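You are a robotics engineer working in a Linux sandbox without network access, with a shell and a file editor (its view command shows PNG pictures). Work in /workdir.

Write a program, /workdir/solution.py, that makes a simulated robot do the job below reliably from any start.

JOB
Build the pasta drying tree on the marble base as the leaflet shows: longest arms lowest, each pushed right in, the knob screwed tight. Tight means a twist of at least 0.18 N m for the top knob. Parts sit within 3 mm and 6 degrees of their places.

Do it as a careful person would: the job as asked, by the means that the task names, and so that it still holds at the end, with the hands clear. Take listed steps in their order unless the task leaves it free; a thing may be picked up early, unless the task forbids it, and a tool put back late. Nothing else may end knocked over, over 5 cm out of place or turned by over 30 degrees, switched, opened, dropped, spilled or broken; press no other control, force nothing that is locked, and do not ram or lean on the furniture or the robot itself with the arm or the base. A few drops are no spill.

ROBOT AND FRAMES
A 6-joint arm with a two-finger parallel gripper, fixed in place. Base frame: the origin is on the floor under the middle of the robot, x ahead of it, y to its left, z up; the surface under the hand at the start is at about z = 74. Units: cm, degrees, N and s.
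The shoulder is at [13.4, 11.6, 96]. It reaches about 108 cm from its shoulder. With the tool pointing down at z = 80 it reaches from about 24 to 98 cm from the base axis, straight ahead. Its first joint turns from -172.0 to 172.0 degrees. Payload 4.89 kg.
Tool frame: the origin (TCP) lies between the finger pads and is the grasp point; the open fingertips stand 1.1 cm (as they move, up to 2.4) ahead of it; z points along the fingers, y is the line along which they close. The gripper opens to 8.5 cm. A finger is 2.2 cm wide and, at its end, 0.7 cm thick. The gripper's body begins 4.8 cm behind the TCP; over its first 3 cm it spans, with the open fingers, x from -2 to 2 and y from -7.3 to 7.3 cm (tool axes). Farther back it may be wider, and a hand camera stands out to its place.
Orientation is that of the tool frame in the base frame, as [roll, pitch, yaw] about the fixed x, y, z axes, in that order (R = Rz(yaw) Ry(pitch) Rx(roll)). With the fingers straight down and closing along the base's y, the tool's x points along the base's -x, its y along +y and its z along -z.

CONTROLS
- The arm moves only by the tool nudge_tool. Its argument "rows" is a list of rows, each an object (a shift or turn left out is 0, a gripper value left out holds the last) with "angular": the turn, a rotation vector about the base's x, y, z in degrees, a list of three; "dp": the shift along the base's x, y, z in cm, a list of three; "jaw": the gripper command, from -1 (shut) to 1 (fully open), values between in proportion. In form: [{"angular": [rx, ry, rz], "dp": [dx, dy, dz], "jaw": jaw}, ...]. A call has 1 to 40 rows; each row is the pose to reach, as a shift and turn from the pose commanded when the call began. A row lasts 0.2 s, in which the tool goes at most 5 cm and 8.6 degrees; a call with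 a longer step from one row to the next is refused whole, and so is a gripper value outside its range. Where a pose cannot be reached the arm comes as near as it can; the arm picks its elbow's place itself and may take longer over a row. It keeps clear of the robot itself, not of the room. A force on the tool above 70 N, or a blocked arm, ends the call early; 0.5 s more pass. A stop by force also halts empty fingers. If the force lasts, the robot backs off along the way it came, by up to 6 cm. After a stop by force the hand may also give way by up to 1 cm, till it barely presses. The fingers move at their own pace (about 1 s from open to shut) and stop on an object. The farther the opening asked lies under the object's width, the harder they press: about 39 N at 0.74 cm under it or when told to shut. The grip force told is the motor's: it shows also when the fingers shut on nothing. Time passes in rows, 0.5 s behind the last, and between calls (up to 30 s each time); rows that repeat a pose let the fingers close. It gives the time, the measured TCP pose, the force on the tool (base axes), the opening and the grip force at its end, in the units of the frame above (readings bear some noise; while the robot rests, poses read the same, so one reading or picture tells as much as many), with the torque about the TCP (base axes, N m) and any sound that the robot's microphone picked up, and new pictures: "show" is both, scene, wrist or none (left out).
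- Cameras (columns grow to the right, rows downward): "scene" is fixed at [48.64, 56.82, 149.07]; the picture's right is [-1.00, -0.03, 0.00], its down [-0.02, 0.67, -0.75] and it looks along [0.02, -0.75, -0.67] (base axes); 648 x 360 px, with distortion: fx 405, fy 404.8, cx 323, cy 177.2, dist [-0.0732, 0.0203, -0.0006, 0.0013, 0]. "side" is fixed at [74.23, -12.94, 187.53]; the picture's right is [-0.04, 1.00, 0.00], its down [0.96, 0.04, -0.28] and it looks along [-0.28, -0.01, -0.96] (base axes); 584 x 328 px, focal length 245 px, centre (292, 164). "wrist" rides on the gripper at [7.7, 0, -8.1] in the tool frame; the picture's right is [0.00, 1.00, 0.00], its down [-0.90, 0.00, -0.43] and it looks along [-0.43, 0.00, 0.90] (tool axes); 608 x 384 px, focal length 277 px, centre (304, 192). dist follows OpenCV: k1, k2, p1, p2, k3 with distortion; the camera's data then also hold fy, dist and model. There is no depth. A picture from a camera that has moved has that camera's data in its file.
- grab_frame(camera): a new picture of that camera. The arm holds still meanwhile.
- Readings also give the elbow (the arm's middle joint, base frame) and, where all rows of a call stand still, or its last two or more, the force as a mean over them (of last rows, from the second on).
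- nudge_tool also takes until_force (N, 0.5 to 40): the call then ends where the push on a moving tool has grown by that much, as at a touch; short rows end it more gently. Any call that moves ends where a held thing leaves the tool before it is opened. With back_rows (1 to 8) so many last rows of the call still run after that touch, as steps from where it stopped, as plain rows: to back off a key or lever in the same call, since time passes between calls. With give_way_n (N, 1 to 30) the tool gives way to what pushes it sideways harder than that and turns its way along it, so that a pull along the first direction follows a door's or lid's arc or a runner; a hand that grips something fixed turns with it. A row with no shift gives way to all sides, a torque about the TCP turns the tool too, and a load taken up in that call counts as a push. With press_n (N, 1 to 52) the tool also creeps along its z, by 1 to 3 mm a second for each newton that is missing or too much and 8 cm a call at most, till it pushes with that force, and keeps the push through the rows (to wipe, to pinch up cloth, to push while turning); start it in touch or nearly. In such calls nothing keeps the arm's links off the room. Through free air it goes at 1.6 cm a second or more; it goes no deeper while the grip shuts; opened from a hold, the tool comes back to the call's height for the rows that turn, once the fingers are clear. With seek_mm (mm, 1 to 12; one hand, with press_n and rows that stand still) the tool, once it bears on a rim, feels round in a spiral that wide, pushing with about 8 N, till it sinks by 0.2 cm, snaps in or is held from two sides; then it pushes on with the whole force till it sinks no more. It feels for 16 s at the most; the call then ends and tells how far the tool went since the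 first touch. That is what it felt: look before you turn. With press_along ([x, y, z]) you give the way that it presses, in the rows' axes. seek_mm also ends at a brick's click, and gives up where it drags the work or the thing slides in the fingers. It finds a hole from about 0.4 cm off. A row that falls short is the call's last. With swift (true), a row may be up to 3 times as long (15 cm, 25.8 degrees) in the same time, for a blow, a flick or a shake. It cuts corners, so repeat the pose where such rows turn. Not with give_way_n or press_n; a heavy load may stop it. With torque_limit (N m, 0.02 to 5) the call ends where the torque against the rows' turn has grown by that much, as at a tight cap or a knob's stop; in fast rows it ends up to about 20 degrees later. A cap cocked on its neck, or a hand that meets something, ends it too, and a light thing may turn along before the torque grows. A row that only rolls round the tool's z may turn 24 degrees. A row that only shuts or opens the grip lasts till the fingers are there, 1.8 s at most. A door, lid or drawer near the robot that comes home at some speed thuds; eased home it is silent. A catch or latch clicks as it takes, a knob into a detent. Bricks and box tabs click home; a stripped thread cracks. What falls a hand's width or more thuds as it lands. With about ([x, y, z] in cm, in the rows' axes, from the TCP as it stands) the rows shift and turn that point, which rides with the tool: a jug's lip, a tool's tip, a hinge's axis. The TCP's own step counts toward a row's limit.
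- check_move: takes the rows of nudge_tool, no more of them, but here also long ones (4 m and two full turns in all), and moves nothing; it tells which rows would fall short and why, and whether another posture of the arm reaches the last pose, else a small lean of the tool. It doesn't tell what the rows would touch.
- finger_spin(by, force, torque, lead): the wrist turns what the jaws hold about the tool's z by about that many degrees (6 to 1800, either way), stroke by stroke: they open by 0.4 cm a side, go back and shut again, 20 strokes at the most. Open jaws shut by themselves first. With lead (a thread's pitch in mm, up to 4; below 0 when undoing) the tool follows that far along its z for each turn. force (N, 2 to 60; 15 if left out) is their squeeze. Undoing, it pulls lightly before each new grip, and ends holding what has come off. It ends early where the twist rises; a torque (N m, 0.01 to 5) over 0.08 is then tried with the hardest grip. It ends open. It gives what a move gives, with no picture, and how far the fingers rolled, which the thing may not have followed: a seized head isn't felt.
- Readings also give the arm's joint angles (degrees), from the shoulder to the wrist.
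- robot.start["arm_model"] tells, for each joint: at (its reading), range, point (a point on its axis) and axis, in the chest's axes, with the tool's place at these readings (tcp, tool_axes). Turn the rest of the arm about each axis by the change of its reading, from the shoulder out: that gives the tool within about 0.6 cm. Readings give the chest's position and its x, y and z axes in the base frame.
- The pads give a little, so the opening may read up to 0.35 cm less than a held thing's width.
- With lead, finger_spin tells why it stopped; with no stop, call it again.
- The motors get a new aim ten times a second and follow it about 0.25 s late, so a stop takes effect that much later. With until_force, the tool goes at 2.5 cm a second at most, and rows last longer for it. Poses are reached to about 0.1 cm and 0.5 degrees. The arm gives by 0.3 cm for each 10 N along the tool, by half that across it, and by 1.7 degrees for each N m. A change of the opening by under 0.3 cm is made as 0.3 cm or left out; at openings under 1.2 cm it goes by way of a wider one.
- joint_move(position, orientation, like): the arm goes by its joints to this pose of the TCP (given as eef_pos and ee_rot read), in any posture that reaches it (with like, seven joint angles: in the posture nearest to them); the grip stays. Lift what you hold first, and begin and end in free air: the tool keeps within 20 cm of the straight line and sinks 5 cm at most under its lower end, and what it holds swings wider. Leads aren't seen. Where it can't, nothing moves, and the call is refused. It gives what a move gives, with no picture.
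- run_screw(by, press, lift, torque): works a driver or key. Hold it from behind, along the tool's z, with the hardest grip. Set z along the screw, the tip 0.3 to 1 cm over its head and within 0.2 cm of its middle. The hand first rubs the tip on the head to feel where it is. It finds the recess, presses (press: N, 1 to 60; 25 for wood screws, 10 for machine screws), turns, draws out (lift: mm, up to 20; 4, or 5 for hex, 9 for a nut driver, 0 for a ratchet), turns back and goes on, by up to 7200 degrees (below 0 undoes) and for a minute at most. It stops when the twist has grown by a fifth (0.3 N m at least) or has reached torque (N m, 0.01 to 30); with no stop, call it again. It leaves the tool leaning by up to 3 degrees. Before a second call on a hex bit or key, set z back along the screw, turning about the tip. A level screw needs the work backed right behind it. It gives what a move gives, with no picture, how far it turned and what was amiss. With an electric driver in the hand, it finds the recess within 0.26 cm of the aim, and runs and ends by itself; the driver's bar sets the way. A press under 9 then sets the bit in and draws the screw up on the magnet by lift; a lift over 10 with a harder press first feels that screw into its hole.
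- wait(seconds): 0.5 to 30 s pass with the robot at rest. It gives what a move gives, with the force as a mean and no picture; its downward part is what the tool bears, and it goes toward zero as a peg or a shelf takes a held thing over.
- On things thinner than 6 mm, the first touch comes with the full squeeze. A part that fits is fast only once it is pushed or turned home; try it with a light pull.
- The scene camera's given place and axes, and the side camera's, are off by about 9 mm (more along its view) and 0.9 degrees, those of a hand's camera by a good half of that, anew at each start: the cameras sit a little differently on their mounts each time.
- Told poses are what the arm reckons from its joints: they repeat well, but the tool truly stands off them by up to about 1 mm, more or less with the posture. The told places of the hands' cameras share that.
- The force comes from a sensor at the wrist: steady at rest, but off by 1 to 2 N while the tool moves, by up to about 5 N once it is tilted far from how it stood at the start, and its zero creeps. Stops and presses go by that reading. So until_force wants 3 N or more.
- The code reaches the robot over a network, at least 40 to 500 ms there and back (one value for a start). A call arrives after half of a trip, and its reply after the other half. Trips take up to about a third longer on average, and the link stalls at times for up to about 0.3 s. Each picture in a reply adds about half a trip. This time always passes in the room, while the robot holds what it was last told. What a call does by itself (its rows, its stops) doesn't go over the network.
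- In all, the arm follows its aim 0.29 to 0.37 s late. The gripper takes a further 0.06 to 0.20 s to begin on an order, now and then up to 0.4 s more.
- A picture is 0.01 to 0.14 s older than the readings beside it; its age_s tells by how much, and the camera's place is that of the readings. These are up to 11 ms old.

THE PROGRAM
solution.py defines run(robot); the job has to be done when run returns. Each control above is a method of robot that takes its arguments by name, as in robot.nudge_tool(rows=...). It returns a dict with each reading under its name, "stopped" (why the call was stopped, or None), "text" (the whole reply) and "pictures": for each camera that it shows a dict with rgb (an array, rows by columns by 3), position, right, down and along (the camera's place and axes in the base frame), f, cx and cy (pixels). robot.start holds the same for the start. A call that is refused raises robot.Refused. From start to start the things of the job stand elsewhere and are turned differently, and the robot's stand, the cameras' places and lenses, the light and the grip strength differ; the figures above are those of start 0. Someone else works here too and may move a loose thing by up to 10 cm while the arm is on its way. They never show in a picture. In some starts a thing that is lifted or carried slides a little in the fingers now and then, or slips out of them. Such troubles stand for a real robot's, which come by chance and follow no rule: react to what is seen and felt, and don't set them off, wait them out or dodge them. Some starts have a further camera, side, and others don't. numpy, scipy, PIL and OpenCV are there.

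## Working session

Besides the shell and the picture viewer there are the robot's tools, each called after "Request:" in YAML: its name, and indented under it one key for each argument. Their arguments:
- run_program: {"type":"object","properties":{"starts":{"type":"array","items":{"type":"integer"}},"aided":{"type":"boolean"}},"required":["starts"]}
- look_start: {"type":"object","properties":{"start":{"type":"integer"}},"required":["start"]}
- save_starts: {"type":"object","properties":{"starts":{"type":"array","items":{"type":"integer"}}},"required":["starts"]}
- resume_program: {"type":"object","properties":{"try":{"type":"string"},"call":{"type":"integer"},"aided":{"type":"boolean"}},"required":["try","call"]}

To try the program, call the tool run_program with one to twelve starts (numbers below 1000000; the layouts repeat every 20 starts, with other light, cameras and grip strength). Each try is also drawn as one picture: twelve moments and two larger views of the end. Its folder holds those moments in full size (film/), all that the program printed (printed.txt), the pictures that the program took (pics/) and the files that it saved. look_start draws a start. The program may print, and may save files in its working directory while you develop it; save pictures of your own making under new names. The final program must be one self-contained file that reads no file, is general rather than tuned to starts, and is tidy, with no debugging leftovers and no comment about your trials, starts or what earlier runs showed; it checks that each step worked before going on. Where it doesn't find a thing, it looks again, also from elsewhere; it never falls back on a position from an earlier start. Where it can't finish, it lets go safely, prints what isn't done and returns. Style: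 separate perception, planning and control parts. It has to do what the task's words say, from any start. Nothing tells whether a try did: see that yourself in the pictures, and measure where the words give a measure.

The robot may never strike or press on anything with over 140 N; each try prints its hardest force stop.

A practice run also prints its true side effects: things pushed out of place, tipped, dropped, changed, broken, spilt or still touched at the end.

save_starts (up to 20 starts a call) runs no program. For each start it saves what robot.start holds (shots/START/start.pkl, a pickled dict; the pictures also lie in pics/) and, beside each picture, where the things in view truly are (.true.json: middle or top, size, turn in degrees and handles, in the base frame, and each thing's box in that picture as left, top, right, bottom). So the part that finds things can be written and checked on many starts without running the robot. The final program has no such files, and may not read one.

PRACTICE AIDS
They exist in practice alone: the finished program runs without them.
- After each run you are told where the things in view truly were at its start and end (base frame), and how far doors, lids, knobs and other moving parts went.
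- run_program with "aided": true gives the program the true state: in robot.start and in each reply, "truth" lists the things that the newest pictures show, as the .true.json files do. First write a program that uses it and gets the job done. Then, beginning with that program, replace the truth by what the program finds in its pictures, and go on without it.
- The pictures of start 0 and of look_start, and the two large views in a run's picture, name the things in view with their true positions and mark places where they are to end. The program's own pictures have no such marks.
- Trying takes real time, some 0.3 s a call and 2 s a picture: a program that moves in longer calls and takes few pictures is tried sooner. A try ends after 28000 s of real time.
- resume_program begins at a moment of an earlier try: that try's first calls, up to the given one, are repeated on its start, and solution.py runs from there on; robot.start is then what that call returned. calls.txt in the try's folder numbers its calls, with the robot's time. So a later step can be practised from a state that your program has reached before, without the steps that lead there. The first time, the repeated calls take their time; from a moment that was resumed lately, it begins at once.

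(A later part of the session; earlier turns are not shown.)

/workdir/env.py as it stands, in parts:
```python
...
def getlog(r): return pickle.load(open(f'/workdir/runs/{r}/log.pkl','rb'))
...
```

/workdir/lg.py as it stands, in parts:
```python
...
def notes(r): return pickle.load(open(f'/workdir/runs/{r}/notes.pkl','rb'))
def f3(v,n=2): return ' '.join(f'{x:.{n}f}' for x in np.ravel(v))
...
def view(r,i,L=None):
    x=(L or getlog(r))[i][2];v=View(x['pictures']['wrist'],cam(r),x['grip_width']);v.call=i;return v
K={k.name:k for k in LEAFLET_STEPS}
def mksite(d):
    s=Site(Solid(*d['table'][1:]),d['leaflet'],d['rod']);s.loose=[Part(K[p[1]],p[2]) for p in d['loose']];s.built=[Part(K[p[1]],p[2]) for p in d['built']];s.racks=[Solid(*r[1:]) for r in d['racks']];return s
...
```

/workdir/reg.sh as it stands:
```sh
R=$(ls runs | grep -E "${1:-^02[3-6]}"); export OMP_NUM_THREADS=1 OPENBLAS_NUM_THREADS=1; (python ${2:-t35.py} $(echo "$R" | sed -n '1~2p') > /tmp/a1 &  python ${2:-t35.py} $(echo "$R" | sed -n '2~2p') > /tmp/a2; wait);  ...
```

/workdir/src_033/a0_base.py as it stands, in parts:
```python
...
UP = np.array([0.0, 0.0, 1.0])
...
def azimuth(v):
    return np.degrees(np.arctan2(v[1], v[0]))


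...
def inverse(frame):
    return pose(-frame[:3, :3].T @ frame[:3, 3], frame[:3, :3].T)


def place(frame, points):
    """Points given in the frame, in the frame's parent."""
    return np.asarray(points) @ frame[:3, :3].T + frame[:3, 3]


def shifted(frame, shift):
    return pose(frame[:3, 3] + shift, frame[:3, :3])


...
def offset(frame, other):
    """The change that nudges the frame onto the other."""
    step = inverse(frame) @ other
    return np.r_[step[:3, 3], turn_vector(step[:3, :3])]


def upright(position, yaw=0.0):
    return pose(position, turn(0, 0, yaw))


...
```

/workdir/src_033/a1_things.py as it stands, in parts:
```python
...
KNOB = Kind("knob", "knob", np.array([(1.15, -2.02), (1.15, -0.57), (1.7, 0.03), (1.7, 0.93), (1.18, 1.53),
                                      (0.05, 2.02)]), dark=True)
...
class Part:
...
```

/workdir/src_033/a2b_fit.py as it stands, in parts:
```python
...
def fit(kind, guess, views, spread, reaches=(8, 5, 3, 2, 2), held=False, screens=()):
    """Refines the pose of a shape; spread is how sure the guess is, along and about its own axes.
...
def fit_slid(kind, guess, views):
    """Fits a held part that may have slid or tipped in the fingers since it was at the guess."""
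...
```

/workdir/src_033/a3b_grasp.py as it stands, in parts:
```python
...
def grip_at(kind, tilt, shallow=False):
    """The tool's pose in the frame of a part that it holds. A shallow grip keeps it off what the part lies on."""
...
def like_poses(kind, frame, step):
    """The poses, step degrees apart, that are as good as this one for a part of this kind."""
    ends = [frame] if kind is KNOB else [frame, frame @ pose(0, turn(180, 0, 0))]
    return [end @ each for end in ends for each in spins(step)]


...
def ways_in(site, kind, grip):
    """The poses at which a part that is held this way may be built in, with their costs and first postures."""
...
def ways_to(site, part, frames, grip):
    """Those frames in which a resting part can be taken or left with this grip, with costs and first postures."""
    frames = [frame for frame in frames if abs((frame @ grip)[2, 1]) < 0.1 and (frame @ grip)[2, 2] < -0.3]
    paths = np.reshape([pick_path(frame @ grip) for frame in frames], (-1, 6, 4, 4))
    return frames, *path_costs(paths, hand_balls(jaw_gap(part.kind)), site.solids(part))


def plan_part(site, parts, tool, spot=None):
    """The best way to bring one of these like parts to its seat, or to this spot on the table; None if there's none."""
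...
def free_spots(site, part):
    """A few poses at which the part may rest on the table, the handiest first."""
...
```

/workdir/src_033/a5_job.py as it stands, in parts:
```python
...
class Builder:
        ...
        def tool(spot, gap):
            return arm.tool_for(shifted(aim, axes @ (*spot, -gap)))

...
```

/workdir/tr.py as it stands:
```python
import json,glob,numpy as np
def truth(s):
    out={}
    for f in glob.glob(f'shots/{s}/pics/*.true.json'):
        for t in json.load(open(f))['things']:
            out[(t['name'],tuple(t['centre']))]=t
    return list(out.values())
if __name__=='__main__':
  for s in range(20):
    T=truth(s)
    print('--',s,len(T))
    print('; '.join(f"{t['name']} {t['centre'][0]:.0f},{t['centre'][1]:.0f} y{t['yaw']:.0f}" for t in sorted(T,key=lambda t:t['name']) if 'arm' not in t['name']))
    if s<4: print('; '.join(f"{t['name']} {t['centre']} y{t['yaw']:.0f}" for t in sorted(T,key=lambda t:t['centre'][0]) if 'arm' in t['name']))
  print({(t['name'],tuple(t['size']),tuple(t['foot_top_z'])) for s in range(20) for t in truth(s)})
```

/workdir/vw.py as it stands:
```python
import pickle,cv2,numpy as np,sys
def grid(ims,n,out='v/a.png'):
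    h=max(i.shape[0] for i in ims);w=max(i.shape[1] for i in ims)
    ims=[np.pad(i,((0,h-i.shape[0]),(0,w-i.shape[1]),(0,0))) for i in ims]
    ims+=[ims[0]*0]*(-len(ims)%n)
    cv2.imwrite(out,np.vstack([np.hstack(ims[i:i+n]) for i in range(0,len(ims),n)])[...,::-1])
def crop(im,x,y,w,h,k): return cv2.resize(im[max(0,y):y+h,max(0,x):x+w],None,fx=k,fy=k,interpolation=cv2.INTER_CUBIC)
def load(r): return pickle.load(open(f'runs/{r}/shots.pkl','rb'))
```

```bash
cd /workdir && python lg.py 034_start1009 305 320 | cut -c1-200; python lg.py 034_start1011 82 95 | cut -c1-220; python lg.py 034_start1010 488 496 | cut -c1-200
```

```text
305 823s 5r[0.0 -0.0 6.0]  @ 75.48 -8.31 83.97 F -0.7 0.1 -0.7 w0.96 
306 829s 23r[-1.2 -32.5 9.3]  @ 74.18 -40.86 93.29 F -1.0 -0.4 -0.3 w0.96 
307 831s 6r[-3.8 -5.0 2.1]  @ 70.46 -45.80 95.38 F 0.0 -1.1 -0.5 w0.96 
308 832s look @ 70.47 -45.79 95.39 F -0.2 -1.3 -0.7 w0.96 
309 835s 4r[-10.1 -6.6 5.0]  @ 60.35 -52.40 100.38 F -0.6 -1.0 0.0 w0.96 
310 836s look @ 60.37 -52.37 100.37 F -0.7 -0.8 0.0 w0.96 
    fit_held medium arm 0.00 0.02 0.02 -0.05 -0.00 0.00
    fit_hub -0.04 0.06 -0.11 -0.02 -0.03 0.58 | nan 0.73 0.95
311 838s 3r[5.2 3.2 -5.0]  @ 65.54 -49.13 95.32 F -1.2 -1.4 -0.2 w0.96 
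312 839s 1r[-0.3 0.4 0.1]  @ 65.28 -48.75 95.39 F -0.4 -1.8 -0.1 w0.96 
313 843s 38r[-2.1 3.2 -0.0] until_force=3 @ 64.69 -47.89 95.39 F -0.3 -2.1 -0.6 w0.96 stopped in row 14: the force on the tool changed by as much as was ask
314 844s 1r[0.2 -0.4 0.0]  @ 64.93 -48.25 95.43 F -0.8 -0.8 -0.3 w0.96 
315 845s 1r[-0.0 0.0 0.2]  @ 64.91 -48.25 95.57 F -1.2 -1.0 -0.3 w0.96 
316 851s 33r[-1.8 2.7 -0.0] until_force=3 @ 63.87 -46.63 95.56 F -1.3 -1.6 -0.2 w0.96 stopped in row 22: the force on the tool changed by as much as was ask
    <find_hole 0.465666325069845
317 852s 1r[0.0 0.0 0.0]  @ 63.87 -46.65 95.57 F -0.6 -2.0 0.0 w2.29 
318 855s 6r[0.1 -3.1 6.3]  @ 63.98 -49.76 101.80 F -1.2 -1.1 -0.6 w2.29 
319 856s look @ 63.98 -49.76 101.80 F -1.3 -1.1 -0.7 w2.29 
    fit_in_socket -0.22 0.03 -0.45 -0.39 2.79 -0.01 | 0.95 1.00 nan
    <seen_lack 0.4533864611398144
    !push_on the pose is out of reach
    >explore 
320 861s 21r[-35.2 -33.6 11.9]  @ 28.72 -83.44 113.71 F -0.7 -0.1 0.4 w8.53 
82 186s 6r[4.6 13.5 13.6]  @ 59.37 -24.62 99.72 F 0.5 0.9 0.1 w2.40 
83 187s look @ 59.37 -24.64 99.71 F 0.3 1.3 0.5 w2.40 
84 189s 3r[-1.3 -7.9 0.0]  @ 58.18 -32.58 99.68 F 0.4 1.3 0.6 w2.40 
85 190s look @ 58.19 -32.56 99.69 F 0.4 1.1 0.9 w2.40 
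    fit_held long sleeve 0.00 0.00 0.00 0.00 0.00 0.00
    fit_rod 0.00 0.01 0.00 0.00 0.00 0.00
86 192s 7r[6.5 3.0 10.0]  @ 64.61 -29.64 109.74 F -3.2 -1.6 2.1 w2.40 
87 194s 40r[-0.0 0.0 -3.9] until_force=4 @ 64.62 -29.59 109.75 F -3.0 0.1 0.8 w2.40 stopped in row 4: the force on the tool changed by as much as was aske
88 204s 2r[0.0 0.0 0.0] press_n=12 seek_mm=2 @ 62.98 -29.51 102.58 F -2.8 1.0 3.4 w2.24 
89 212s 40r[0.0 0.0 -19.6] until_force=22 @ 62.41 -29.50 84.87 F -4.4 0.6 -1.6 w2.19 stopped in row 39: the force on the tool changed by as much as was ask
90 214s 33r[0.0 0.0 -3.2] until_force=10 @ 62.39 -29.48 84.78 F -3.0 0.8 2.0 w2.19 stopped in row 7: the force on the tool changed by as much as was aske
    <slide_down False
91 215s 1r[0.0 0.0 0.0]  @ 62.60 -29.54 84.72 F 0.2 0.8 1.5 w5.00 
92 217s 6r[-6.4 0.9 2.6]  @ 56.10 -28.60 87.42 F 0.8 1.6 1.3 w5.00 
93 218s 2r[2.1 -0.0 -1.4]  @ 58.21 -28.62 85.97 F 0.2 0.8 1.1 w5.00 
94 219s look @ 58.22 -28.61 85.97 F 0.1 0.8 1.1 w5.00 
    fit_on_rod 0.01 0.01 0.00 0.01 -0.00 0.00 | nan 0.16 0.00
    !thread the long sleeve does not sit where it belongs
    >explore 
95 226s 26r[21.6 -1.4 24.3]  @ 79.85 -29.99 110.20 F -0.3 1.3 1.0 w8.52 
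488 1279s 6r[0.6 4.1 5.7]  @ 88.59 -30.63 83.23 F 0.1 2.7 -0.7 w5.40 
    plan_part tilt 0 roll 0 cost 1.4
    >step knob
    plan_part tilt 0 roll 0 cost 1.4
489 1282s 7r[-0.8 -5.1 1.3]  @ 87.84 -35.73 84.51 F 0.4 1.6 -0.5 w5.40 
490 1283s look @ 87.84 -35.73 84.50 F 0.6 1.2 -0.1 w5.40 
    fit_resting 0.07 0.02 -0.01 -0.00 -0.01 0.01 | nan 0.99 nan
491 1285s 2r[0.0 -0.1 -3.5]  @ 87.83 -35.81 81.00 F -0.1 1.1 0.7 w5.40 
492 1287s 8r[-0.0 -0.0 -3.5] until_force=7 @ 87.78 -35.81 77.54 F 0.3 0.8 -0.2 w5.40 
493 1289s 1r[0.0 0.0 0.0]  @ 87.79 -35.81 77.57 F 0.7 0.8 0.5 w3.24 
494 1292s 5r[0.0 0.0 6.0]  @ 87.81 -35.79 83.50 F 0.9 0.7 -0.2 w3.24 
495 1294s 11r[-30.7 -16.5 22.3]  @ 71.93 -48.23 97.26 F 1.0 1.6 -0.7 w0.00 stopped in row 6: the held thing left the tool; the commanded pose is 
    !set_knob the knob is not in the hand
    >explore 
496 1298s 17r[27.5 30.2 14.6]  @ 99.36 -17.94 111.89 F 1.6 1.9 0.1 w8.48 
```

```bash
cd /workdir && cat src/a3_plan.py
```

```text
# ======================================================================================
# Planning: kinematics, clearances, routes and grasps.
# ======================================================================================

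SHOULDER = np.array([6.0, 0.0, 96.0])
UPPER_ARM, FOREARM, SIDE_STEP, WRIST_STEP, HAND_LENGTH = 42.5, 39.2, 13.4, 10.0, 24.21
# Narrower than the joints' own ranges where the arm would stretch out, or meet itself or the robot's mast.
JOINT_LOW = np.array([-104.5, -20.0, 6.0, -62.0, 18.0, -173.0])
JOINT_HIGH = np.array([35.0, 108.0, 152.0, 265.0, 142.0, 173.0])


def forward(joints):
    """For rows of six joint angles: the tool poses, and the corners of the arm from shoulder to wrist."""
    _, lift, bend, pitch, swing, roll = np.radians(joints).T[..., None]
    out = heading(joints[:, 0])
    side = np.cross(UP, out)
    elbow = SHOULDER + UPPER_ARM * (np.sin(lift) * out + np.cos(lift) * UP)
    forearm_end = elbow + FOREARM * (np.sin(lift + bend) * out + np.cos(lift + bend) * UP)
    slope = lift + bend - pitch
    ahead = np.cos(slope) * out - np.sin(slope) * UP
    wrist = forearm_end + SIDE_STEP * side + WRIST_STEP * ahead
    z = np.cross(side, ahead) * np.sin(swing) + side * np.cos(swing)
    x = -ahead * np.cos(roll) - np.cross(z, ahead) * np.sin(roll)
    poses = np.tile(np.eye(4), (len(joints), 1, 1))
    poses[:, :3] = np.stack([x, np.cross(z, x), z, wrist + HAND_LENGTH * z], -1)
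    corners = [SHOULDER + SIDE_STEP * side, elbow + SIDE_STEP * side, elbow, forearm_end,
               forearm_end + SIDE_STEP * side, wrist]
    return poses, np.stack(corners, 1)


def joints_for(poses):
    """Joint angles, elbow up, for each tool pose; stretched out where it is too far, NaN where it is too near."""
    poses = np.asarray(poses)
    x, z = poses[:, :3, 0], poses[:, :3, 2]
    wrist = poses[:, :3, 3] - HAND_LENGTH * z - SHOULDER
    with np.errstate(invalid="ignore"):
        base = np.arctan2(wrist[:, 1], wrist[:, 0]) - np.arcsin(SIDE_STEP / np.hypot(*wrist[:, :2].T))
        out = heading(np.degrees(base))
        swing = np.arccos(dot(z, np.cross(UP, out)))
        slope = np.arctan2(-dot(z, out), -z[:, 2])
        ahead = np.cos(slope)[:, None] * out - np.sin(slope)[:, None] * UP
        end = wrist - WRIST_STEP * ahead
    reach, height = dot(end, out), end[:, 2]
    cosine = (reach ** 2 + height ** 2 - UPPER_ARM ** 2 - FOREARM ** 2) / (2 * UPPER_ARM * FOREARM)
    bend = np.arccos(np.clip(cosine, -1, 1))
    lift = np.arctan2(reach, height) - np.arctan2(FOREARM * np.sin(bend), UPPER_ARM + FOREARM * np.cos(bend))
    roll = np.arctan2(-dot(x, np.cross(z, ahead)), -dot(x, ahead))
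    return np.degrees(np.stack([base, lift, bend, lift + bend - slope, swing, roll], -1))


def joint_room(joints):
    """Degrees to the nearest joint limit; below 0 outside of them or out of reach."""
    return np.nan_to_num(np.minimum(joints - JOINT_LOW, JOINT_HIGH - joints).min(-1), nan=-99.0)


FREE = 3.0  # a gap that is as good as any wider one
STAND = Solid(upright(SHOULDER - 30 * UP), (21.0, 24.0))
# The arm as balls: (link, share of the way along it, shift to its left, radius). Its long links are wider than high.
ARM_BALLS = np.array([(0, s, left, 6.0) for s in (0.4, 0.55, 0.7, 0.85) for left in (-1.5, 1.5)]
                     + [(1, s, 0, 7.0) for s in (-0.1, 0.4, 0.9)]
                     + [(2, s, left, 5.9 - 1.2 * s) for s in np.linspace(0.1, 0.9, 10) for left in (-1.75, 1.75)]
                     + [(3, s, 0, 4.7) for s in (-0.18, 0.1, 0.4, 0.7, 1)]
                     + [(4, s, 0, 4.7) for s in (-0.25, 0.35, 0.7, 1)])


def hand_balls(opening):
    """The gripper and its camera as balls (x, y, z, radius) in the tool frame."""
    gap, tip = opening / 2, fingertip(opening)
    pad = [(0, 0), (0.75, 0), (1.25, 0.7), (1.25, 1.7), (1.25, 2.7), (1.25, 3.7), (0, 1.5)]
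    knuckle = 4.4 + opening / 8
    finger = [(x, gap + y, tip - back, 0.05) for x in (-1.1, -0.37, 0.37, 1.1) for y, back in pad]
    finger += [(0, gap + 0.9, tip - 4.4, 1.6), (0, (gap + 0.9 + knuckle) / 2, (tip - 10.9) / 2, 2.1),
               (0, knuckle, -6.5, 2.3), (0, 2.2, -7.0, 2.7)]
    body = [(0, 0, -6.8, 2.5), (0, 0, -10, 4.3), (8.2, 0, -9.2, 2.0), (5.5, 0, -10, 1.8), (-4, 0, -9.7, 2.8)]
    body += [(0, 0, z, 4.6) for z in (-13.5, -17, -20.5, -26.6)]
    return np.vstack([finger, np.array(finger) * (1, -1, 1, 1), body])


def segment_distance(points, start, end):
    along = (end - start)[:, None]
    share = np.clip(dot(points - start[:, None], along) / dot(along, along), 0, 1)
    return np.linalg.norm(points - start[:, None] - share[..., None] * along, axis=-1)


def gaps(joints, balls, solids):
    """The gaps that the arm, with these balls on its tool, leaves to each solid and to itself, for each posture."""
    poses, corners = forward(joints)
    hand = balls[:, :3] @ poses[:, :3, :3].transpose(0, 2, 1) + poses[:, None, :3, 3]
    link, share, left = ARM_BALLS[:, 0].astype(int), ARM_BALLS[:, 1:2], ARM_BALLS[:, 2:3]
    arm = corners[:, link] * (1 - share) + corners[:, link + 1] * share + left * heading(joints[:, :1] + 90)
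    points, radii = np.concatenate([arm, hand], 1), np.r_[ARM_BALLS[:, 3], balls[:, 3]]
    middles = points.mean(0)
    reach = np.linalg.norm(points - middles, axis=-1).max(0) + radii + FREE
    found = [(solid.distance(points[:, near]) - radii[near]).min(1, initial=FREE)
             for solid in solids for near in [solid.distance(middles) < reach]]
    wrist = np.argmax(link == 3)
    found.append((STAND.distance(points[:, wrist:]) - radii[wrist:]).min(1))
    for link, radius in ((0, 7.0), (2, 5.0)):
        found.append((segment_distance(hand, corners[:, link], corners[:, link + 1]) - radius - balls[:, 3]).min(1))
    return np.array(found)


def clearance(joints, balls, solids):
    return gaps(joints, balls, solids).min(0)


def sweep(start, end, step):
    """Postures from one to another, about step degrees apart."""
    return np.linspace(start, end, int(np.abs(end - start).max() / step) + 2)


def effort(start, end):
    return np.abs((end - start) * (2.0, 2.0, 1.5, 1.0, 1.0, 1.0)).max(-1)


def exits(start, balls, solids, sidestep=True):
    """Clear ways from a posture into the free air above it, each as the postures at its corners."""
    tool = forward(start[None])[0][0]
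    least = min(clearance(start[None], balls, solids)[0] - 0.15, 1.0)

    def clear(via):
        room = clearance(sweep(start, via, 1.5), balls, solids) if joint_room(via) > -1.5 else [-1]
        return min(room) > least and room[-1] > 1.5

    inward = unit((SHOULDER - tool[:3, 3]) * (1, 1, 0))
    moves = [rise * UP + pull * inward - back * tool[:3, 2] for rise, (pull, back)
             in product((0, 5, 11, 18, 27, 38), ((0, 0), (0, 6), (8, 0), (18, 0), (30, 0), (-8, 0)))]
    found = [[start, via] for via in joints_for([shifted(tool, move) for move in moves]) if clear(via)]
    if sidestep and not any(forward(way[-1][None])[0][0, 2, 3] > TABLE + 34 for way in found):
        steps = np.random.default_rng(0).normal(size=(150, 6)) * (4, 6, 8, 10, 10, 10)
        for via in islice(filter(clear, start + steps), 5):
            found += [[start] + way for way in exits(via, balls, solids, False)]
    return found


def route(start, goal, balls, solids):
    """The quickest clear way between two tool poses, as the postures at its corners."""
    first, last = joints_for([start, goal])
    if joint_room(last) < -1.5:
        raise Trouble("the pose is out of reach")
    direct = clearance(sweep(first, last, 1.5), balls, solids)
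    if direct.min() > min(direct[0] - 0.15, direct[-1] - 0.15, 2.0) and effort(first, last) < 25 or direct.min() > 2:
        return [first, last]
    ways = [(out + back[::-1], len(out))
            for out, back in product(exits(first, balls, solids), exits(last, balls, solids))]
    for way, i in sorted(ways, key=lambda each: effort(np.array(each[0][1:]), each[0][:-1]).sum()):
        if all(clearance(sweep(way[i - 1], way[i], step), balls, solids).min() > 1.5 for step in (15.0, 1.5)):
            return way
    raise Trouble("no clear way was found")


def viewpoints(target, distance, yaws, tilts, row=150):
    """Tool poses whose camera sees the target at this distance, in this row of its middle column."""
    sight = place(CAMERA_MOUNT, distance * unit([0, (row - 192) / 277, 1]))
    axes = [leaning(yaw, tilt) for yaw, tilt in product(yaws, tilts)]
    return np.array([pose(target - each @ sight, each) for each in axes])


def cheapest(poses, costs, balls, solids, gap=2.0):
    """The pose of least cost among those that are in reach and clear, or None."""
    joints = joints_for(poses)
    able = np.flatnonzero(joint_room(joints) > 3)
    able = able[clearance(joints[able], balls, solids) > gap] if len(able) else able
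    return poses[able[np.argmin(np.asarray(costs)[able])]] if len(able) else None
```

```bash
cd /workdir && cat > t51.py <<'E'
from lg import *
r=sys.argv[1];L=getlog(r)
ims=[cv2.cvtColor(L[int(i)][2]['pictures']['wrist']['rgb'],cv2.COLOR_RGB2BGR) for i in sys.argv[2:]]
while len(ims)%2: ims.append(ims[0]*0)
cv2.imwrite('v/a.png',np.vstack([np.hstack(ims[i:i+2]) for i in range(0,len(ims),2)]))
E
python t51.py 034_start1011 77 83 85 94; python lg.py 034_start1011 75 82 | cut -c1-200; python - <<'E'
from lg import *
r='034_start1010';N=notes(r)
x=[x for x in N if x[1]=='plan_rescue'][-1];s=mksite(x[2][0][0]);p=x[2][0][1]
print(p[1],p[2].round(2));print(s.rod[:3,3],[(k.frame[:3,3].round(1),np.round(k.half,1),azimuth(k.frame[:3,0]).round()) for k in s.racks])
E
```

```text
75 170s 6r[-0.0 0.5 7.0]  @ 96.67 -4.06 83.52 F -0.2 0.3 0.1 w2.28 
    plan_part tilt 60 roll 0 cost 0.9
    plan_part tilt 53 roll 0 cost 4.8
    plan_part tilt 33 roll 0 cost 3.8
    plan_part tilt 22 roll 0 cost 4.0
    plan_part tilt 45 roll 0 cost 6.0
    plan_part tilt 33 roll 0 cost 6.3
    plan_part tilt 60 roll 0 cost 5.9
    plan_part tilt 30 roll 0 cost 7.9
    plan_part tilt 33 roll 0 cost 1.4
    plan_part tilt 22 roll 0 cost 3.2
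    plan_part tilt 22 roll 15 cost 3.8
    plan_part tilt 45 roll -30 cost 5.8
    plan_part tilt 45 roll 0 cost 5.6
    plan_part tilt 30 roll 0 cost 5.8
    plan_part tilt 22 roll 0 cost 1.5
    plan_part tilt 45 roll 0 cost 1.6
    plan_part tilt 33 roll 0 cost 1.9
    plan_part tilt 22 roll -15 cost 5.5
    plan_part tilt 0 roll 0 cost 1.9
    >step long sleeve
    plan_part tilt 60 roll 0 cost 0.9
76 177s 22r[-47.8 -33.0 0.1]  @ 48.84 -37.12 83.66 F 0.3 0.4 1.1 w4.96 
77 178s look @ 48.85 -37.12 83.67 F 0.1 1.0 1.1 w4.96 
    fit_resting -0.05 0.04 -0.03 0.01 -0.02 0.01 | nan 0.97 1.00
78 179s 2r[2.9 -0.5 -1.8]  @ 51.83 -37.64 81.83 F 0.6 0.8 1.4 w4.96 
79 182s 8r[3.0 -0.5 -1.7] until_force=7 @ 54.85 -38.15 80.09 F 0.0 1.0 1.3 w4.96 
80 183s 1r[0.0 0.0 0.0]  @ 54.82 -38.16 80.08 F -0.3 1.1 1.3 w2.36 
81 185s 5r[0.0 0.0 6.0]  @ 54.82 -38.17 86.07 F 0.7 0.9 1.0 w2.40 
82 186s 6r[4.6 13.5 13.6]  @ 59.37 -24.62 99.72 F 0.5 0.9 0.1 w2.40 
knob [[ -0.05  -0.98  -0.21  83.33]
 [  0.26  -0.21   0.94 -67.11]
 [ -0.96  -0.01   0.26  75.63]
 [  0.     0.     0.     1.  ]]
[ 52.308 -46.884 100.7  ] [(array([ 83.5, -15.4,  74. ]), array([ 4.8, 10.9,  2.1]), np.float64(-37.0)), (array([ 29., -67.,  74.]), array([ 4.9, 10.9,  2.1]), np.float64(-32.0))]
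```

View /workdir/v/a.png

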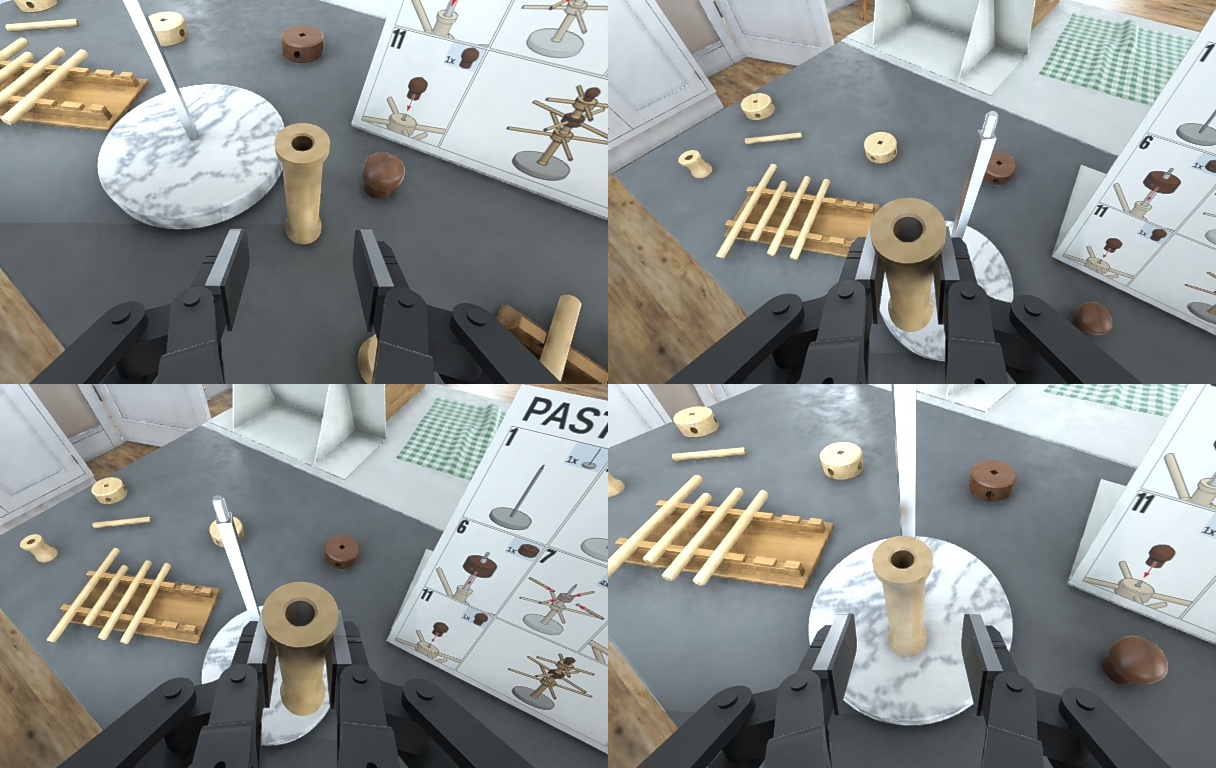

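```bash
cd /workdir && cat > t52.py <<'E'
from lg import *
r='034_start1011';L=getlog(r);N=notes(r)
x=[x for x in N if x[1]=='fit_held' and x[0]==85][0];kind=K[x[2][0][0]];guess=x[2][0][1];V=[view(r,v[1],L) for v in x[2][0][2]]
up=UP@V[-1].tool[:3,:3]
for d in np.arange(-1,3.1,.4):
    f=fit(kind,shifted(guess,-d*up),V,(0.2,0.2,0.2,.3,.3,6),(5,3,2,2),held=True);print(round(d,1),f3(offset(guess,f.pose)),f3(f.support))
# all slides seen in all runs
for r in sorted(os.listdir('runs')):
    if r[:3] in('023','024','026','032','034'):
        for x in notes(r):
            if x[1]=='fit_held':
                o=offset(x[2][0][1],x[3]) if x[3] is not None else np.full(6,9.)
                if np.linalg.norm(o[:3])>.33 or np.linalg.norm(o[3:5])>2 or not o.round(6).any(): print(r,x[0],x[2][0][0],f3(o))
E
python t52.py
```

```text
-1.0 -0.29 -0.01 1.41 -0.10 -0.00 -0.00 nan 0.13 0.08
-0.6 -0.22 -0.01 0.88 0.02 -0.03 -0.00 nan 0.10 0.04
-0.2 -0.09 0.07 0.18 0.00 -0.01 -0.00 nan 0.11 0.08
0.2 -0.19 -0.01 0.09 0.02 -0.02 -0.00 nan 0.13 0.04
0.6 -0.00 0.00 -0.75 -0.00 0.02 0.00 nan 0.27 0.10
1.0 0.17 0.00 -1.23 0.11 0.05 0.00 nan 0.31 0.21
1.4 0.25 0.05 -2.43 0.46 0.31 0.02 nan 0.59 0.58
1.8 0.29 0.01 -2.48 0.02 0.18 0.01 nan 0.53 0.62
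2.2 0.33 0.01 -2.55 -0.01 0.19 0.01 nan 0.54 0.62
2.6 0.37 0.01 -2.63 0.02 0.20 0.00 nan 0.53 0.65
3.0 -0.30 0.00 -2.94 -0.02 0.22 -0.00 nan 0.29 0.21
023_start201 195 medium arm 0.00 0.00 0.00 -0.00 -0.00 -0.00
023_start204 226 medium arm 0.00 0.00 0.00 -0.00 -0.00 -0.00
023_start205 55 long sleeve -0.11 -0.02 -1.20 0.17 -11.30 0.02
023_start206 207 medium arm 0.00 0.00 0.00 -0.00 0.00 0.00
023_start208 221 medium arm 0.00 0.00 0.00 0.00 -0.00 -0.00
024_start210 202 long arm 0.00 0.00 0.00 -0.00 -0.00 -0.00
024_start210 315 medium arm 0.00 0.00 0.00 -0.00 0.00 -0.00
024_start210 339 medium arm 0.00 0.00 0.00 -0.00 0.00 -0.00
024_start210 376 medium arm 0.00 0.00 0.00 -0.00 0.00 -0.00
024_start210 380 medium arm 0.00 0.00 0.00 -0.00 0.00 -0.00
024_start210 384 medium arm 0.00 0.00 0.00 -0.00 0.00 -0.00
024_start210 388 medium arm 0.00 0.00 0.00 -0.00 0.00 -0.00
024_start210 392 medium arm 0.00 0.00 0.00 -0.00 0.00 -0.00
024_start210 396 medium arm 0.00 0.00 0.00 -0.00 0.00 -0.00
024_start210 400 medium arm 0.00 0.00 0.00 -0.00 0.00 -0.00
024_start210 404 medium arm 0.00 0.00 0.00 -0.00 0.00 -0.00
024_start211 146 long arm 0.00 0.00 0.00 -0.00 -0.00 -0.00
024_start215 195 short sleeve 0.00 0.00 0.00 0.00 0.00 0.00
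024_start219 394 knob 0.00 0.00 0.00 0.00 0.00 0.00
024_start222 204 dark hub -0.34 -0.16 -0.31 0.08 -0.19 -2.78
024_start225 202 long arm 0.00 0.00 0.00 0.00 -0.00 -0.00
026_start320 482 short sleeve 0.00 0.00 0.00 0.00 0.00 0.00
026_start322 599 short arm 9.00 9.00 9.00 9.00 9.00 9.00
026_start329 100 long sleeve 0.59 -0.04 0.25 -0.11 0.01 0.00
026_start334 279 dark hub -0.01 -0.16 -0.65 -0.08 0.02 -2.56
026_start334 534 knob -0.04 -0.36 -0.00 -0.06 0.02 -0.00
032_start423 84 pale hub -0.01 0.01 -0.34 0.23 -0.27 3.85
034_start1009 209 short sleeve 0.17 -0.02 -0.45 -0.02 -0.03 -0.00
034_start1009 438 pale hub -0.06 -0.45 -0.21 0.66 -0.12 -0.18
034_start1010 203 short sleeve 0.05 -0.01 -0.48 -0.05 -0.14 0.01
034_start1010 377 pale hub -0.23 -0.04 -0.25 0.06 -0.01 0.58
034_start1011 85 long sleeve 0.00 0.00 0.00 0.00 0.00 0.00
```

View /workdir/runs/034_start1010/film.png

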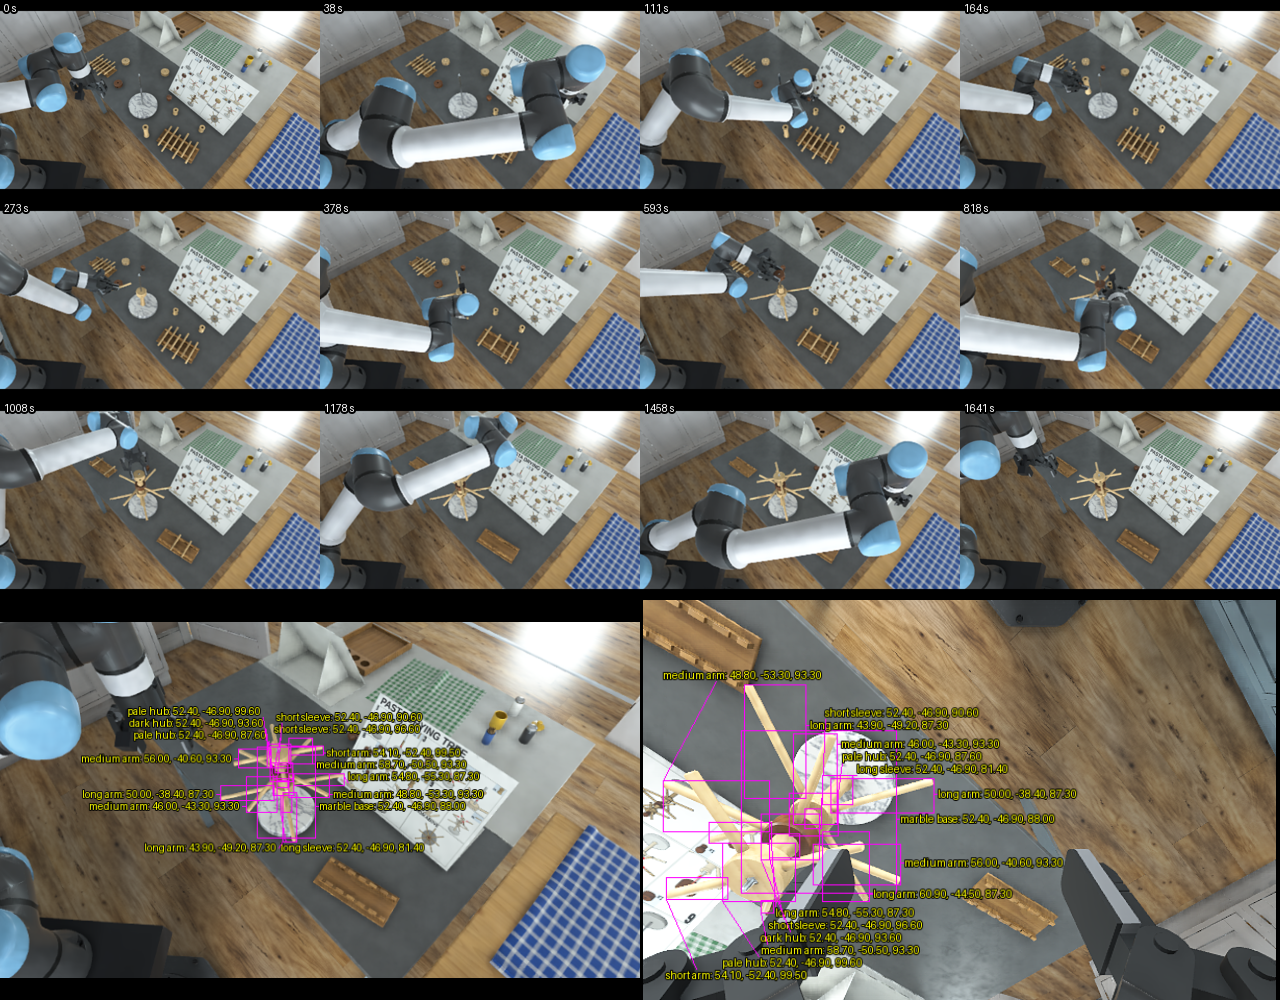

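```bash
cd /workdir && python - <<'E'
from lg import *
r='034_start1010';N=notes(r)
x=[x for x in N if x[1]=='plan_rescue'][-1];s=mksite(x[2][0][0]);p=x[2][0][1]
print(place(inverse(s.leaflet),p[2][:3,3]),place(inverse(s.table.frame),p[2][:3,3]),place(inverse(s.table.frame),s.leaflet[:3,3]),azimuth(s.leaflet[:3,0]))
for x in N:
    if x[1]=='plan_part' and x[2][0][1][0][1]=='knob': print(x[0],f3(x[2][0][1][0][2][:3,3],1),x[3] and round(x[3][5],1))
E
```

```text
[17.462 30.438  1.634] [23.678  0.738  3.634] [  6.75 -30.     2.  ] -44.25233305243718
32 57.7 -62.2 76.0 None
32 57.7 -62.2 76.0 None
46 82.1 -44.2 76.2 None
46 82.1 -44.2 76.2 None
354 82.1 -44.2 76.0 None
354 82.1 -44.2 76.0 None
367 82.1 -47.0 76.2 None
367 82.1 -47.0 76.2 None
458 82.1 -47.0 76.2 None
475 82.1 -47.0 76.0 None
488 87.8 -35.7 76.0 1.4
488 87.8 -35.7 76.0 1.4
529 83.3 -67.1 75.6 None
529 83.3 -67.1 75.6 None
529 83.3 -67.1 75.6 None
546 83.3 -67.1 75.6 None
546 83.3 -67.1 75.6 None
546 83.3 -67.1 75.6 None
563 83.4 -67.1 75.7 None
563 83.4 -67.1 75.7 None
563 83.4 -67.1 75.7 None
580 83.3 -67.1 75.6 None
580 83.3 -67.1 75.6 None
580 83.3 -67.1 75.6 None
597 83.4 -67.1 75.6 None
597 83.4 -67.1 75.6 None
597 83.4 -67.1 75.6 None
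614 83.3 -67.1 75.6 None
614 83.3 -67.1 75.6 None
614 83.3 -67.1 75.6 None
```

```bash
cd /workdir && cat > t53.py <<'E'
from lg import *
r='034_start1010';N=notes(r)
for x in N:
    if x[1] in('plan_staging','plan_rescue') and x[0]<480: print(x[0],x[1],x[2][0][1][1],f3(x[2][0][1][2][:3,3],1),x[3] and f3(x[3][4][:3,3],1))
x=[x for x in N if x[1]=='plan_staging'][0];s=mksite(x[2][0][0]);later=mksite(x[2][1]['later']);tool=x[2][1]['tool']
part=[p for p in s.loose if p.kind is KNOB][0];later.loose=[]
for spot in free_spots(s,part):
    a=plan_part(later,[Part(KNOB,spot)],tool);b=plan_part(s,[part],tool,spot)
    print(f3(spot[:3,3],1),a and round(a.cost,1),b and round(b.cost,1))
E
python t53.py; cat > t54.py <<'E'
from lg import *
import env
for r in sys.argv[1:]:
    L=getlog(r);out=[]
    for x in notes(r):
        if x[1]=='fit_held' and 'arm' not in x[2][0][0]:
            kind=K[x[2][0][0]];guess=x[2][0][1];V=[view(r,v[1],L) for v in x[2][0][2]]
            k=fit(kind,guess,V,(0.2, 0.2, 0.01, 0.3, 0.3, 6),(5,3,2,2),held=True);s=fit_slid(kind,guess,V)
            out.append(f"{kind.name[0]}{kind.family[0]}{len(V)}:{k.outer:.2f}/{s.outer:.2f}")
    print(r[-4:],' '.join(out),flush=True)
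E
bash reg.sh '^03[24]' t54.py
```

```text
32 plan_staging knob 57.7 -62.2 76.0 None
32 plan_rescue knob 57.7 -62.2 76.0 82.1 -44.2 76.2
46 plan_staging knob 82.1 -44.2 76.2 None
354 plan_staging knob 82.1 -44.2 76.0 None
354 plan_rescue knob 82.1 -44.2 76.0 82.1 -47.0 76.2
367 plan_staging knob 82.1 -47.0 76.2 None
475 plan_staging knob 82.1 -47.0 76.0 87.8 -35.7 76.0
82.1 -44.2 76.0 None 1.6
87.7 -47.0 76.0 None 1.7
76.4 -41.3 76.0 None 1.0
93.4 -44.2 76.0 None 1.0
100.6 -23.0 76.0 None 1.0
77.9 -34.3 76.0 None 0.9
73.6 -47.0 76.0 None 1.0
99.1 -41.4 76.0 None 1.0
101.9 -30.1 76.0 None 1.0
91.9 -51.3 76.0 None 1.8
104.8 -18.8 76.0 None 1.1
103.3 -37.2 76.0 None 1.4
1000 ls2:0.78/0.76 ph2:0.98/0.98 ss2:0.70/0.72 dh2:0.85/0.86 ss2:0.85/0.87 ph2:0.97/0.98 kk2:0.77/0.77
1001 dh1:0.88/0.88 ls2:0.77/0.78 ph2:0.98/0.98 ss2:0.83/0.79 dh2:0.79/0.78 ss2:0.76/0.81 ph2:0.94/0.96 kk2:0.61/0.63
1002 ph1:1.00/1.00 dh1:1.00/1.00 ls2:0.71/0.71 ph2:0.96/0.98 ss2:0.71/0.69 dh2:0.76/0.76 ss2:0.76/0.79 ph2:0.83/0.85 kk2:0.58/0.56
1003 ls2:0.73/0.74 ph2:0.98/0.99 ss2:0.73/0.73 dh2:0.73/0.72 ss2:0.86/0.87 ph2:0.89/0.88 kk2:0.82/0.80
1004 kk1:0.93/0.94 ls2:0.83/0.83 ph2:0.98/0.99 ss2:0.72/0.72 dh2:0.52/0.52 ss2:0.84/0.84 ph2:0.88/0.89 kk2:0.47/0.52
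1005 ss1:0.82/0.80 ls2:0.79/0.80 ph2:0.95/0.94 ss2:0.77/0.74 dh2:0.63/0.63 ss2:0.84/0.84 ph2:0.92/0.93 kk2:0.52/0.52
1006 kk1:1.00/1.00 ls2:0.83/0.83 ph2:0.93/0.92 ss2:0.72/0.73 dh2:0.78/0.73 ss2:0.87/0.89 ph2:0.94/0.94 kk2:0.49/0.49
1007 ls2:0.80/0.80 ph2:0.98/0.99 ss2:0.79/0.80 dh2:0.70/0.70 ss2:0.91/0.92 ph2:0.98/0.99 kk2:0.70/0.69
1008 ss1:1.00/1.00 kk1:1.00/1.00 ls2:0.79/0.80 ph2:0.94/0.94 ss2:0.72/0.72 dh2:0.83/0.83 ss2:0.77/0.78 ph2:0.87/0.89 kk2:0.70/0.70
1009 kk1:0.59/0.70 ls2:0.82/0.83 ph2:1.00/0.99 ss2:0.73/0.62 dh2:0.77/0.78 kk1:0.66/0.84 kk1:0.96/0.96 ss2:0.80/0.81 ph2:0.17/0.84 kk2:0.78/0.78
1010 kk1:0.79/0.82 ls2:0.87/0.86 ph2:0.99/0.99 ss2:0.36/0.60 dh2:0.85/0.84 ss2:0.85/0.85 kk1:0.88/0.86 ph2:0.92/0.96 kk1:0.94/1.00
1011 ss1:0.76/0.76 ls2:0.09/0.13 dh1:0.94/0.94 ls2:0.85/0.85 ph2:0.91/0.92 ss2:0.62/0.62 dh2:0.58/0.58 ss2:0.84/0.82 ph2:0.95/0.95 kk2:0.47/0.46
t325 ss1:0.85/0.89 ls2:0.76/0.77 ph2:0.90/0.92 ss2:0.75/0.75 dh2:0.85/0.86 ss2:0.82/0.83 ph2:0.83/0.90 kk2:0.57/0.58
t409 kk1:0.94/0.98 ls2:0.77/0.78 ph2:0.92/0.93 ph2:0.95/0.95 ph2:0.95/0.95
t412 ph1:1.00/1.00 kk1:0.97/0.92 ls2:0.80/0.81 ph2:0.91/0.92 ss2:0.80/0.78 dh2:0.85/0.84 ss2:0.92/0.92 ph2:0.79/0.79 kk2:0.65/0.65
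t415 ls2:0.85/0.85 ph2:0.98/0.98 ss2:0.85/0.84 dh2:0.71/0.65 ss2:0.74/0.72 ph2:0.85/0.84 kk2:0.54/0.55
t423 ls2:0.79/0.80 ph2:0.87/0.92 ss1:0.82/0.83
t424 kk1:1.00/1.00 ls2:0.94/0.93 ph2:0.94/0.96 ss2:0.75/0.74 dh2:0.76/0.76 ss2:0.93/0.93 ph2:0.93/0.96 kk2:0.67/0.69
t429 kk1:0.99/0.99 ls2:0.85/0.85 ls2:0.83/0.83 ph2:0.87/0.89 ss2:0.83/0.82 dh2:0.79/0.79 ss2:0.79/0.78 ph2:0.81/0.81 kk2:0.56/0.56
t459 ls2:0.78/0.79 ph2:0.90/0.91 ss2:0.70/0.68 dh2:0.57/0.58 ss2:0.89/0.88 ph2:0.87/0.88 kk2:0.31/0.30
t473 ph1:0.99/0.99 ls2:0.77/0.77 ph2:0.98/0.98 ss2:0.90/0.91 dh2:0.85/0.85 ss2:0.90/0.90 ph2:0.86/0.86 kk2:0.67/0.67
t480 ls2:0.78/0.78 ph2:0.83/0.85 ss2:0.74/0.73 dh2:0.71/0.69 ss2:0.76/0.76 ph2:0.90/0.88 kk2:0.61/0.61
t493 ph1:0.99/0.99 ph1:0.99/0.98 ph1:0.99/1.00 ph1:0.95/0.99 ph1:0.99/1.00 ph1:0.99/0.98 ph1:0.99/1.00 ph1:1.00/1.00 ph1:0.99/0.99 ph1:0.98/0.99 ph1:0.98/0.99 ph1:0.99/1.00 ph1:0.99/0.99 ph1:1.00/0.98 ph1:1.00/1.00 ph1:0.99/0.99 ph1:0.98/0.98 ph1:0.98/0.98 ph1:0.99/0.99 ph1:0.99/1.00 ph1:0.99/1.00 ph1:1.00/0.99 ph1:0.99/0.99 ph1:0.98/1.00 ph1:0.99/0.98 ph1:0.98/0.99 ph1:0.99/0.97 ph1:0.97/0.98 ph1:0.98/0.97 ph1:0.98/0.98 ph1:0.99/0.98 ph1:0.95/0.98 ph1:0.99/0.99 ph1:0.99/1.00 ph1:1.00/1.00 ph1:0.99/1.00 ph1:1.00/0.99 ph1:0.98/1.00 ph1:0.99/1.00 ph1:0.99/1.00 ph1:0.98/1.00 ph1:0.97/0.98 ph1:0.97/0.98 ph1:1.00/0.99 ph1:0.98/0.99 ph1:0.98/0.99 ph1:0.98/0.98 ph1:0.98/0.98 ph1:1.00/0.98 ph1:0.99/0.99 ph1:0.98/0.98 ph1:0.99/1.00 ph1:0.99/1.00 ph1:0.98/0.99 ph1:0.98/0.99 ph1:0.98/0.99
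t498 ls2:0.84/0.83 ph2:0.96/0.96 ss2:0.71/0.77 dh2:0.89/0.87 ss2:0.71/0.70 ph2:0.94/0.94 kk2:0.71/0.69
```

```bash
cd /workdir && cat > t53.py <<'E'
from lg import *
r='034_start1010';N=notes(r)
x=[x for x in N if x[1]=='plan_staging'][0];s=mksite(x[2][0][0]);later=mksite(x[2][1]['later']);tool=x[2][1]['tool']
part=[p for p in s.loose if p.kind is KNOB][0];later.loose=[]
print(np.sort(ways_in(later,KNOB,grip_at(KNOB,0))[1])[:5])
for y in range(-10,-100,-5):
    row=''
    for xx in range(10,115,3):
        P=upright((xx,y,76.02));q=place(inverse(s.table.frame),P[:3,3])
        if abs(q[0])>25 or abs(q[1])>57: row+=' ';continue
        c=ways_to(later,Part(KNOB,P),like_poses(KNOB,P,10),grip_at(KNOB,0))[1].min()
        row+=('#' if c==np.inf else str(int(min(c,9))))
    print(y,row)
E
python t53.py
```

```text
[0.216 0.216 0.216 0.216 0.216]
-10                      001000002##   
-15                    000#000000##### 
-20                   00000000200######
-25                 001#202001002######
-30               #1#2###1000000#######
-35              ############20########
-40            ########################
-45          ########################  
-50         #######################    
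-55       00######################     
-60     0100005#################       
-65    010000002##5###########         
-70  00100000000001##########          
-75 00000000000007#########            
-80   0000000003#########              
-85     000001##########               
-90      #############                 
-95        #########                   
```

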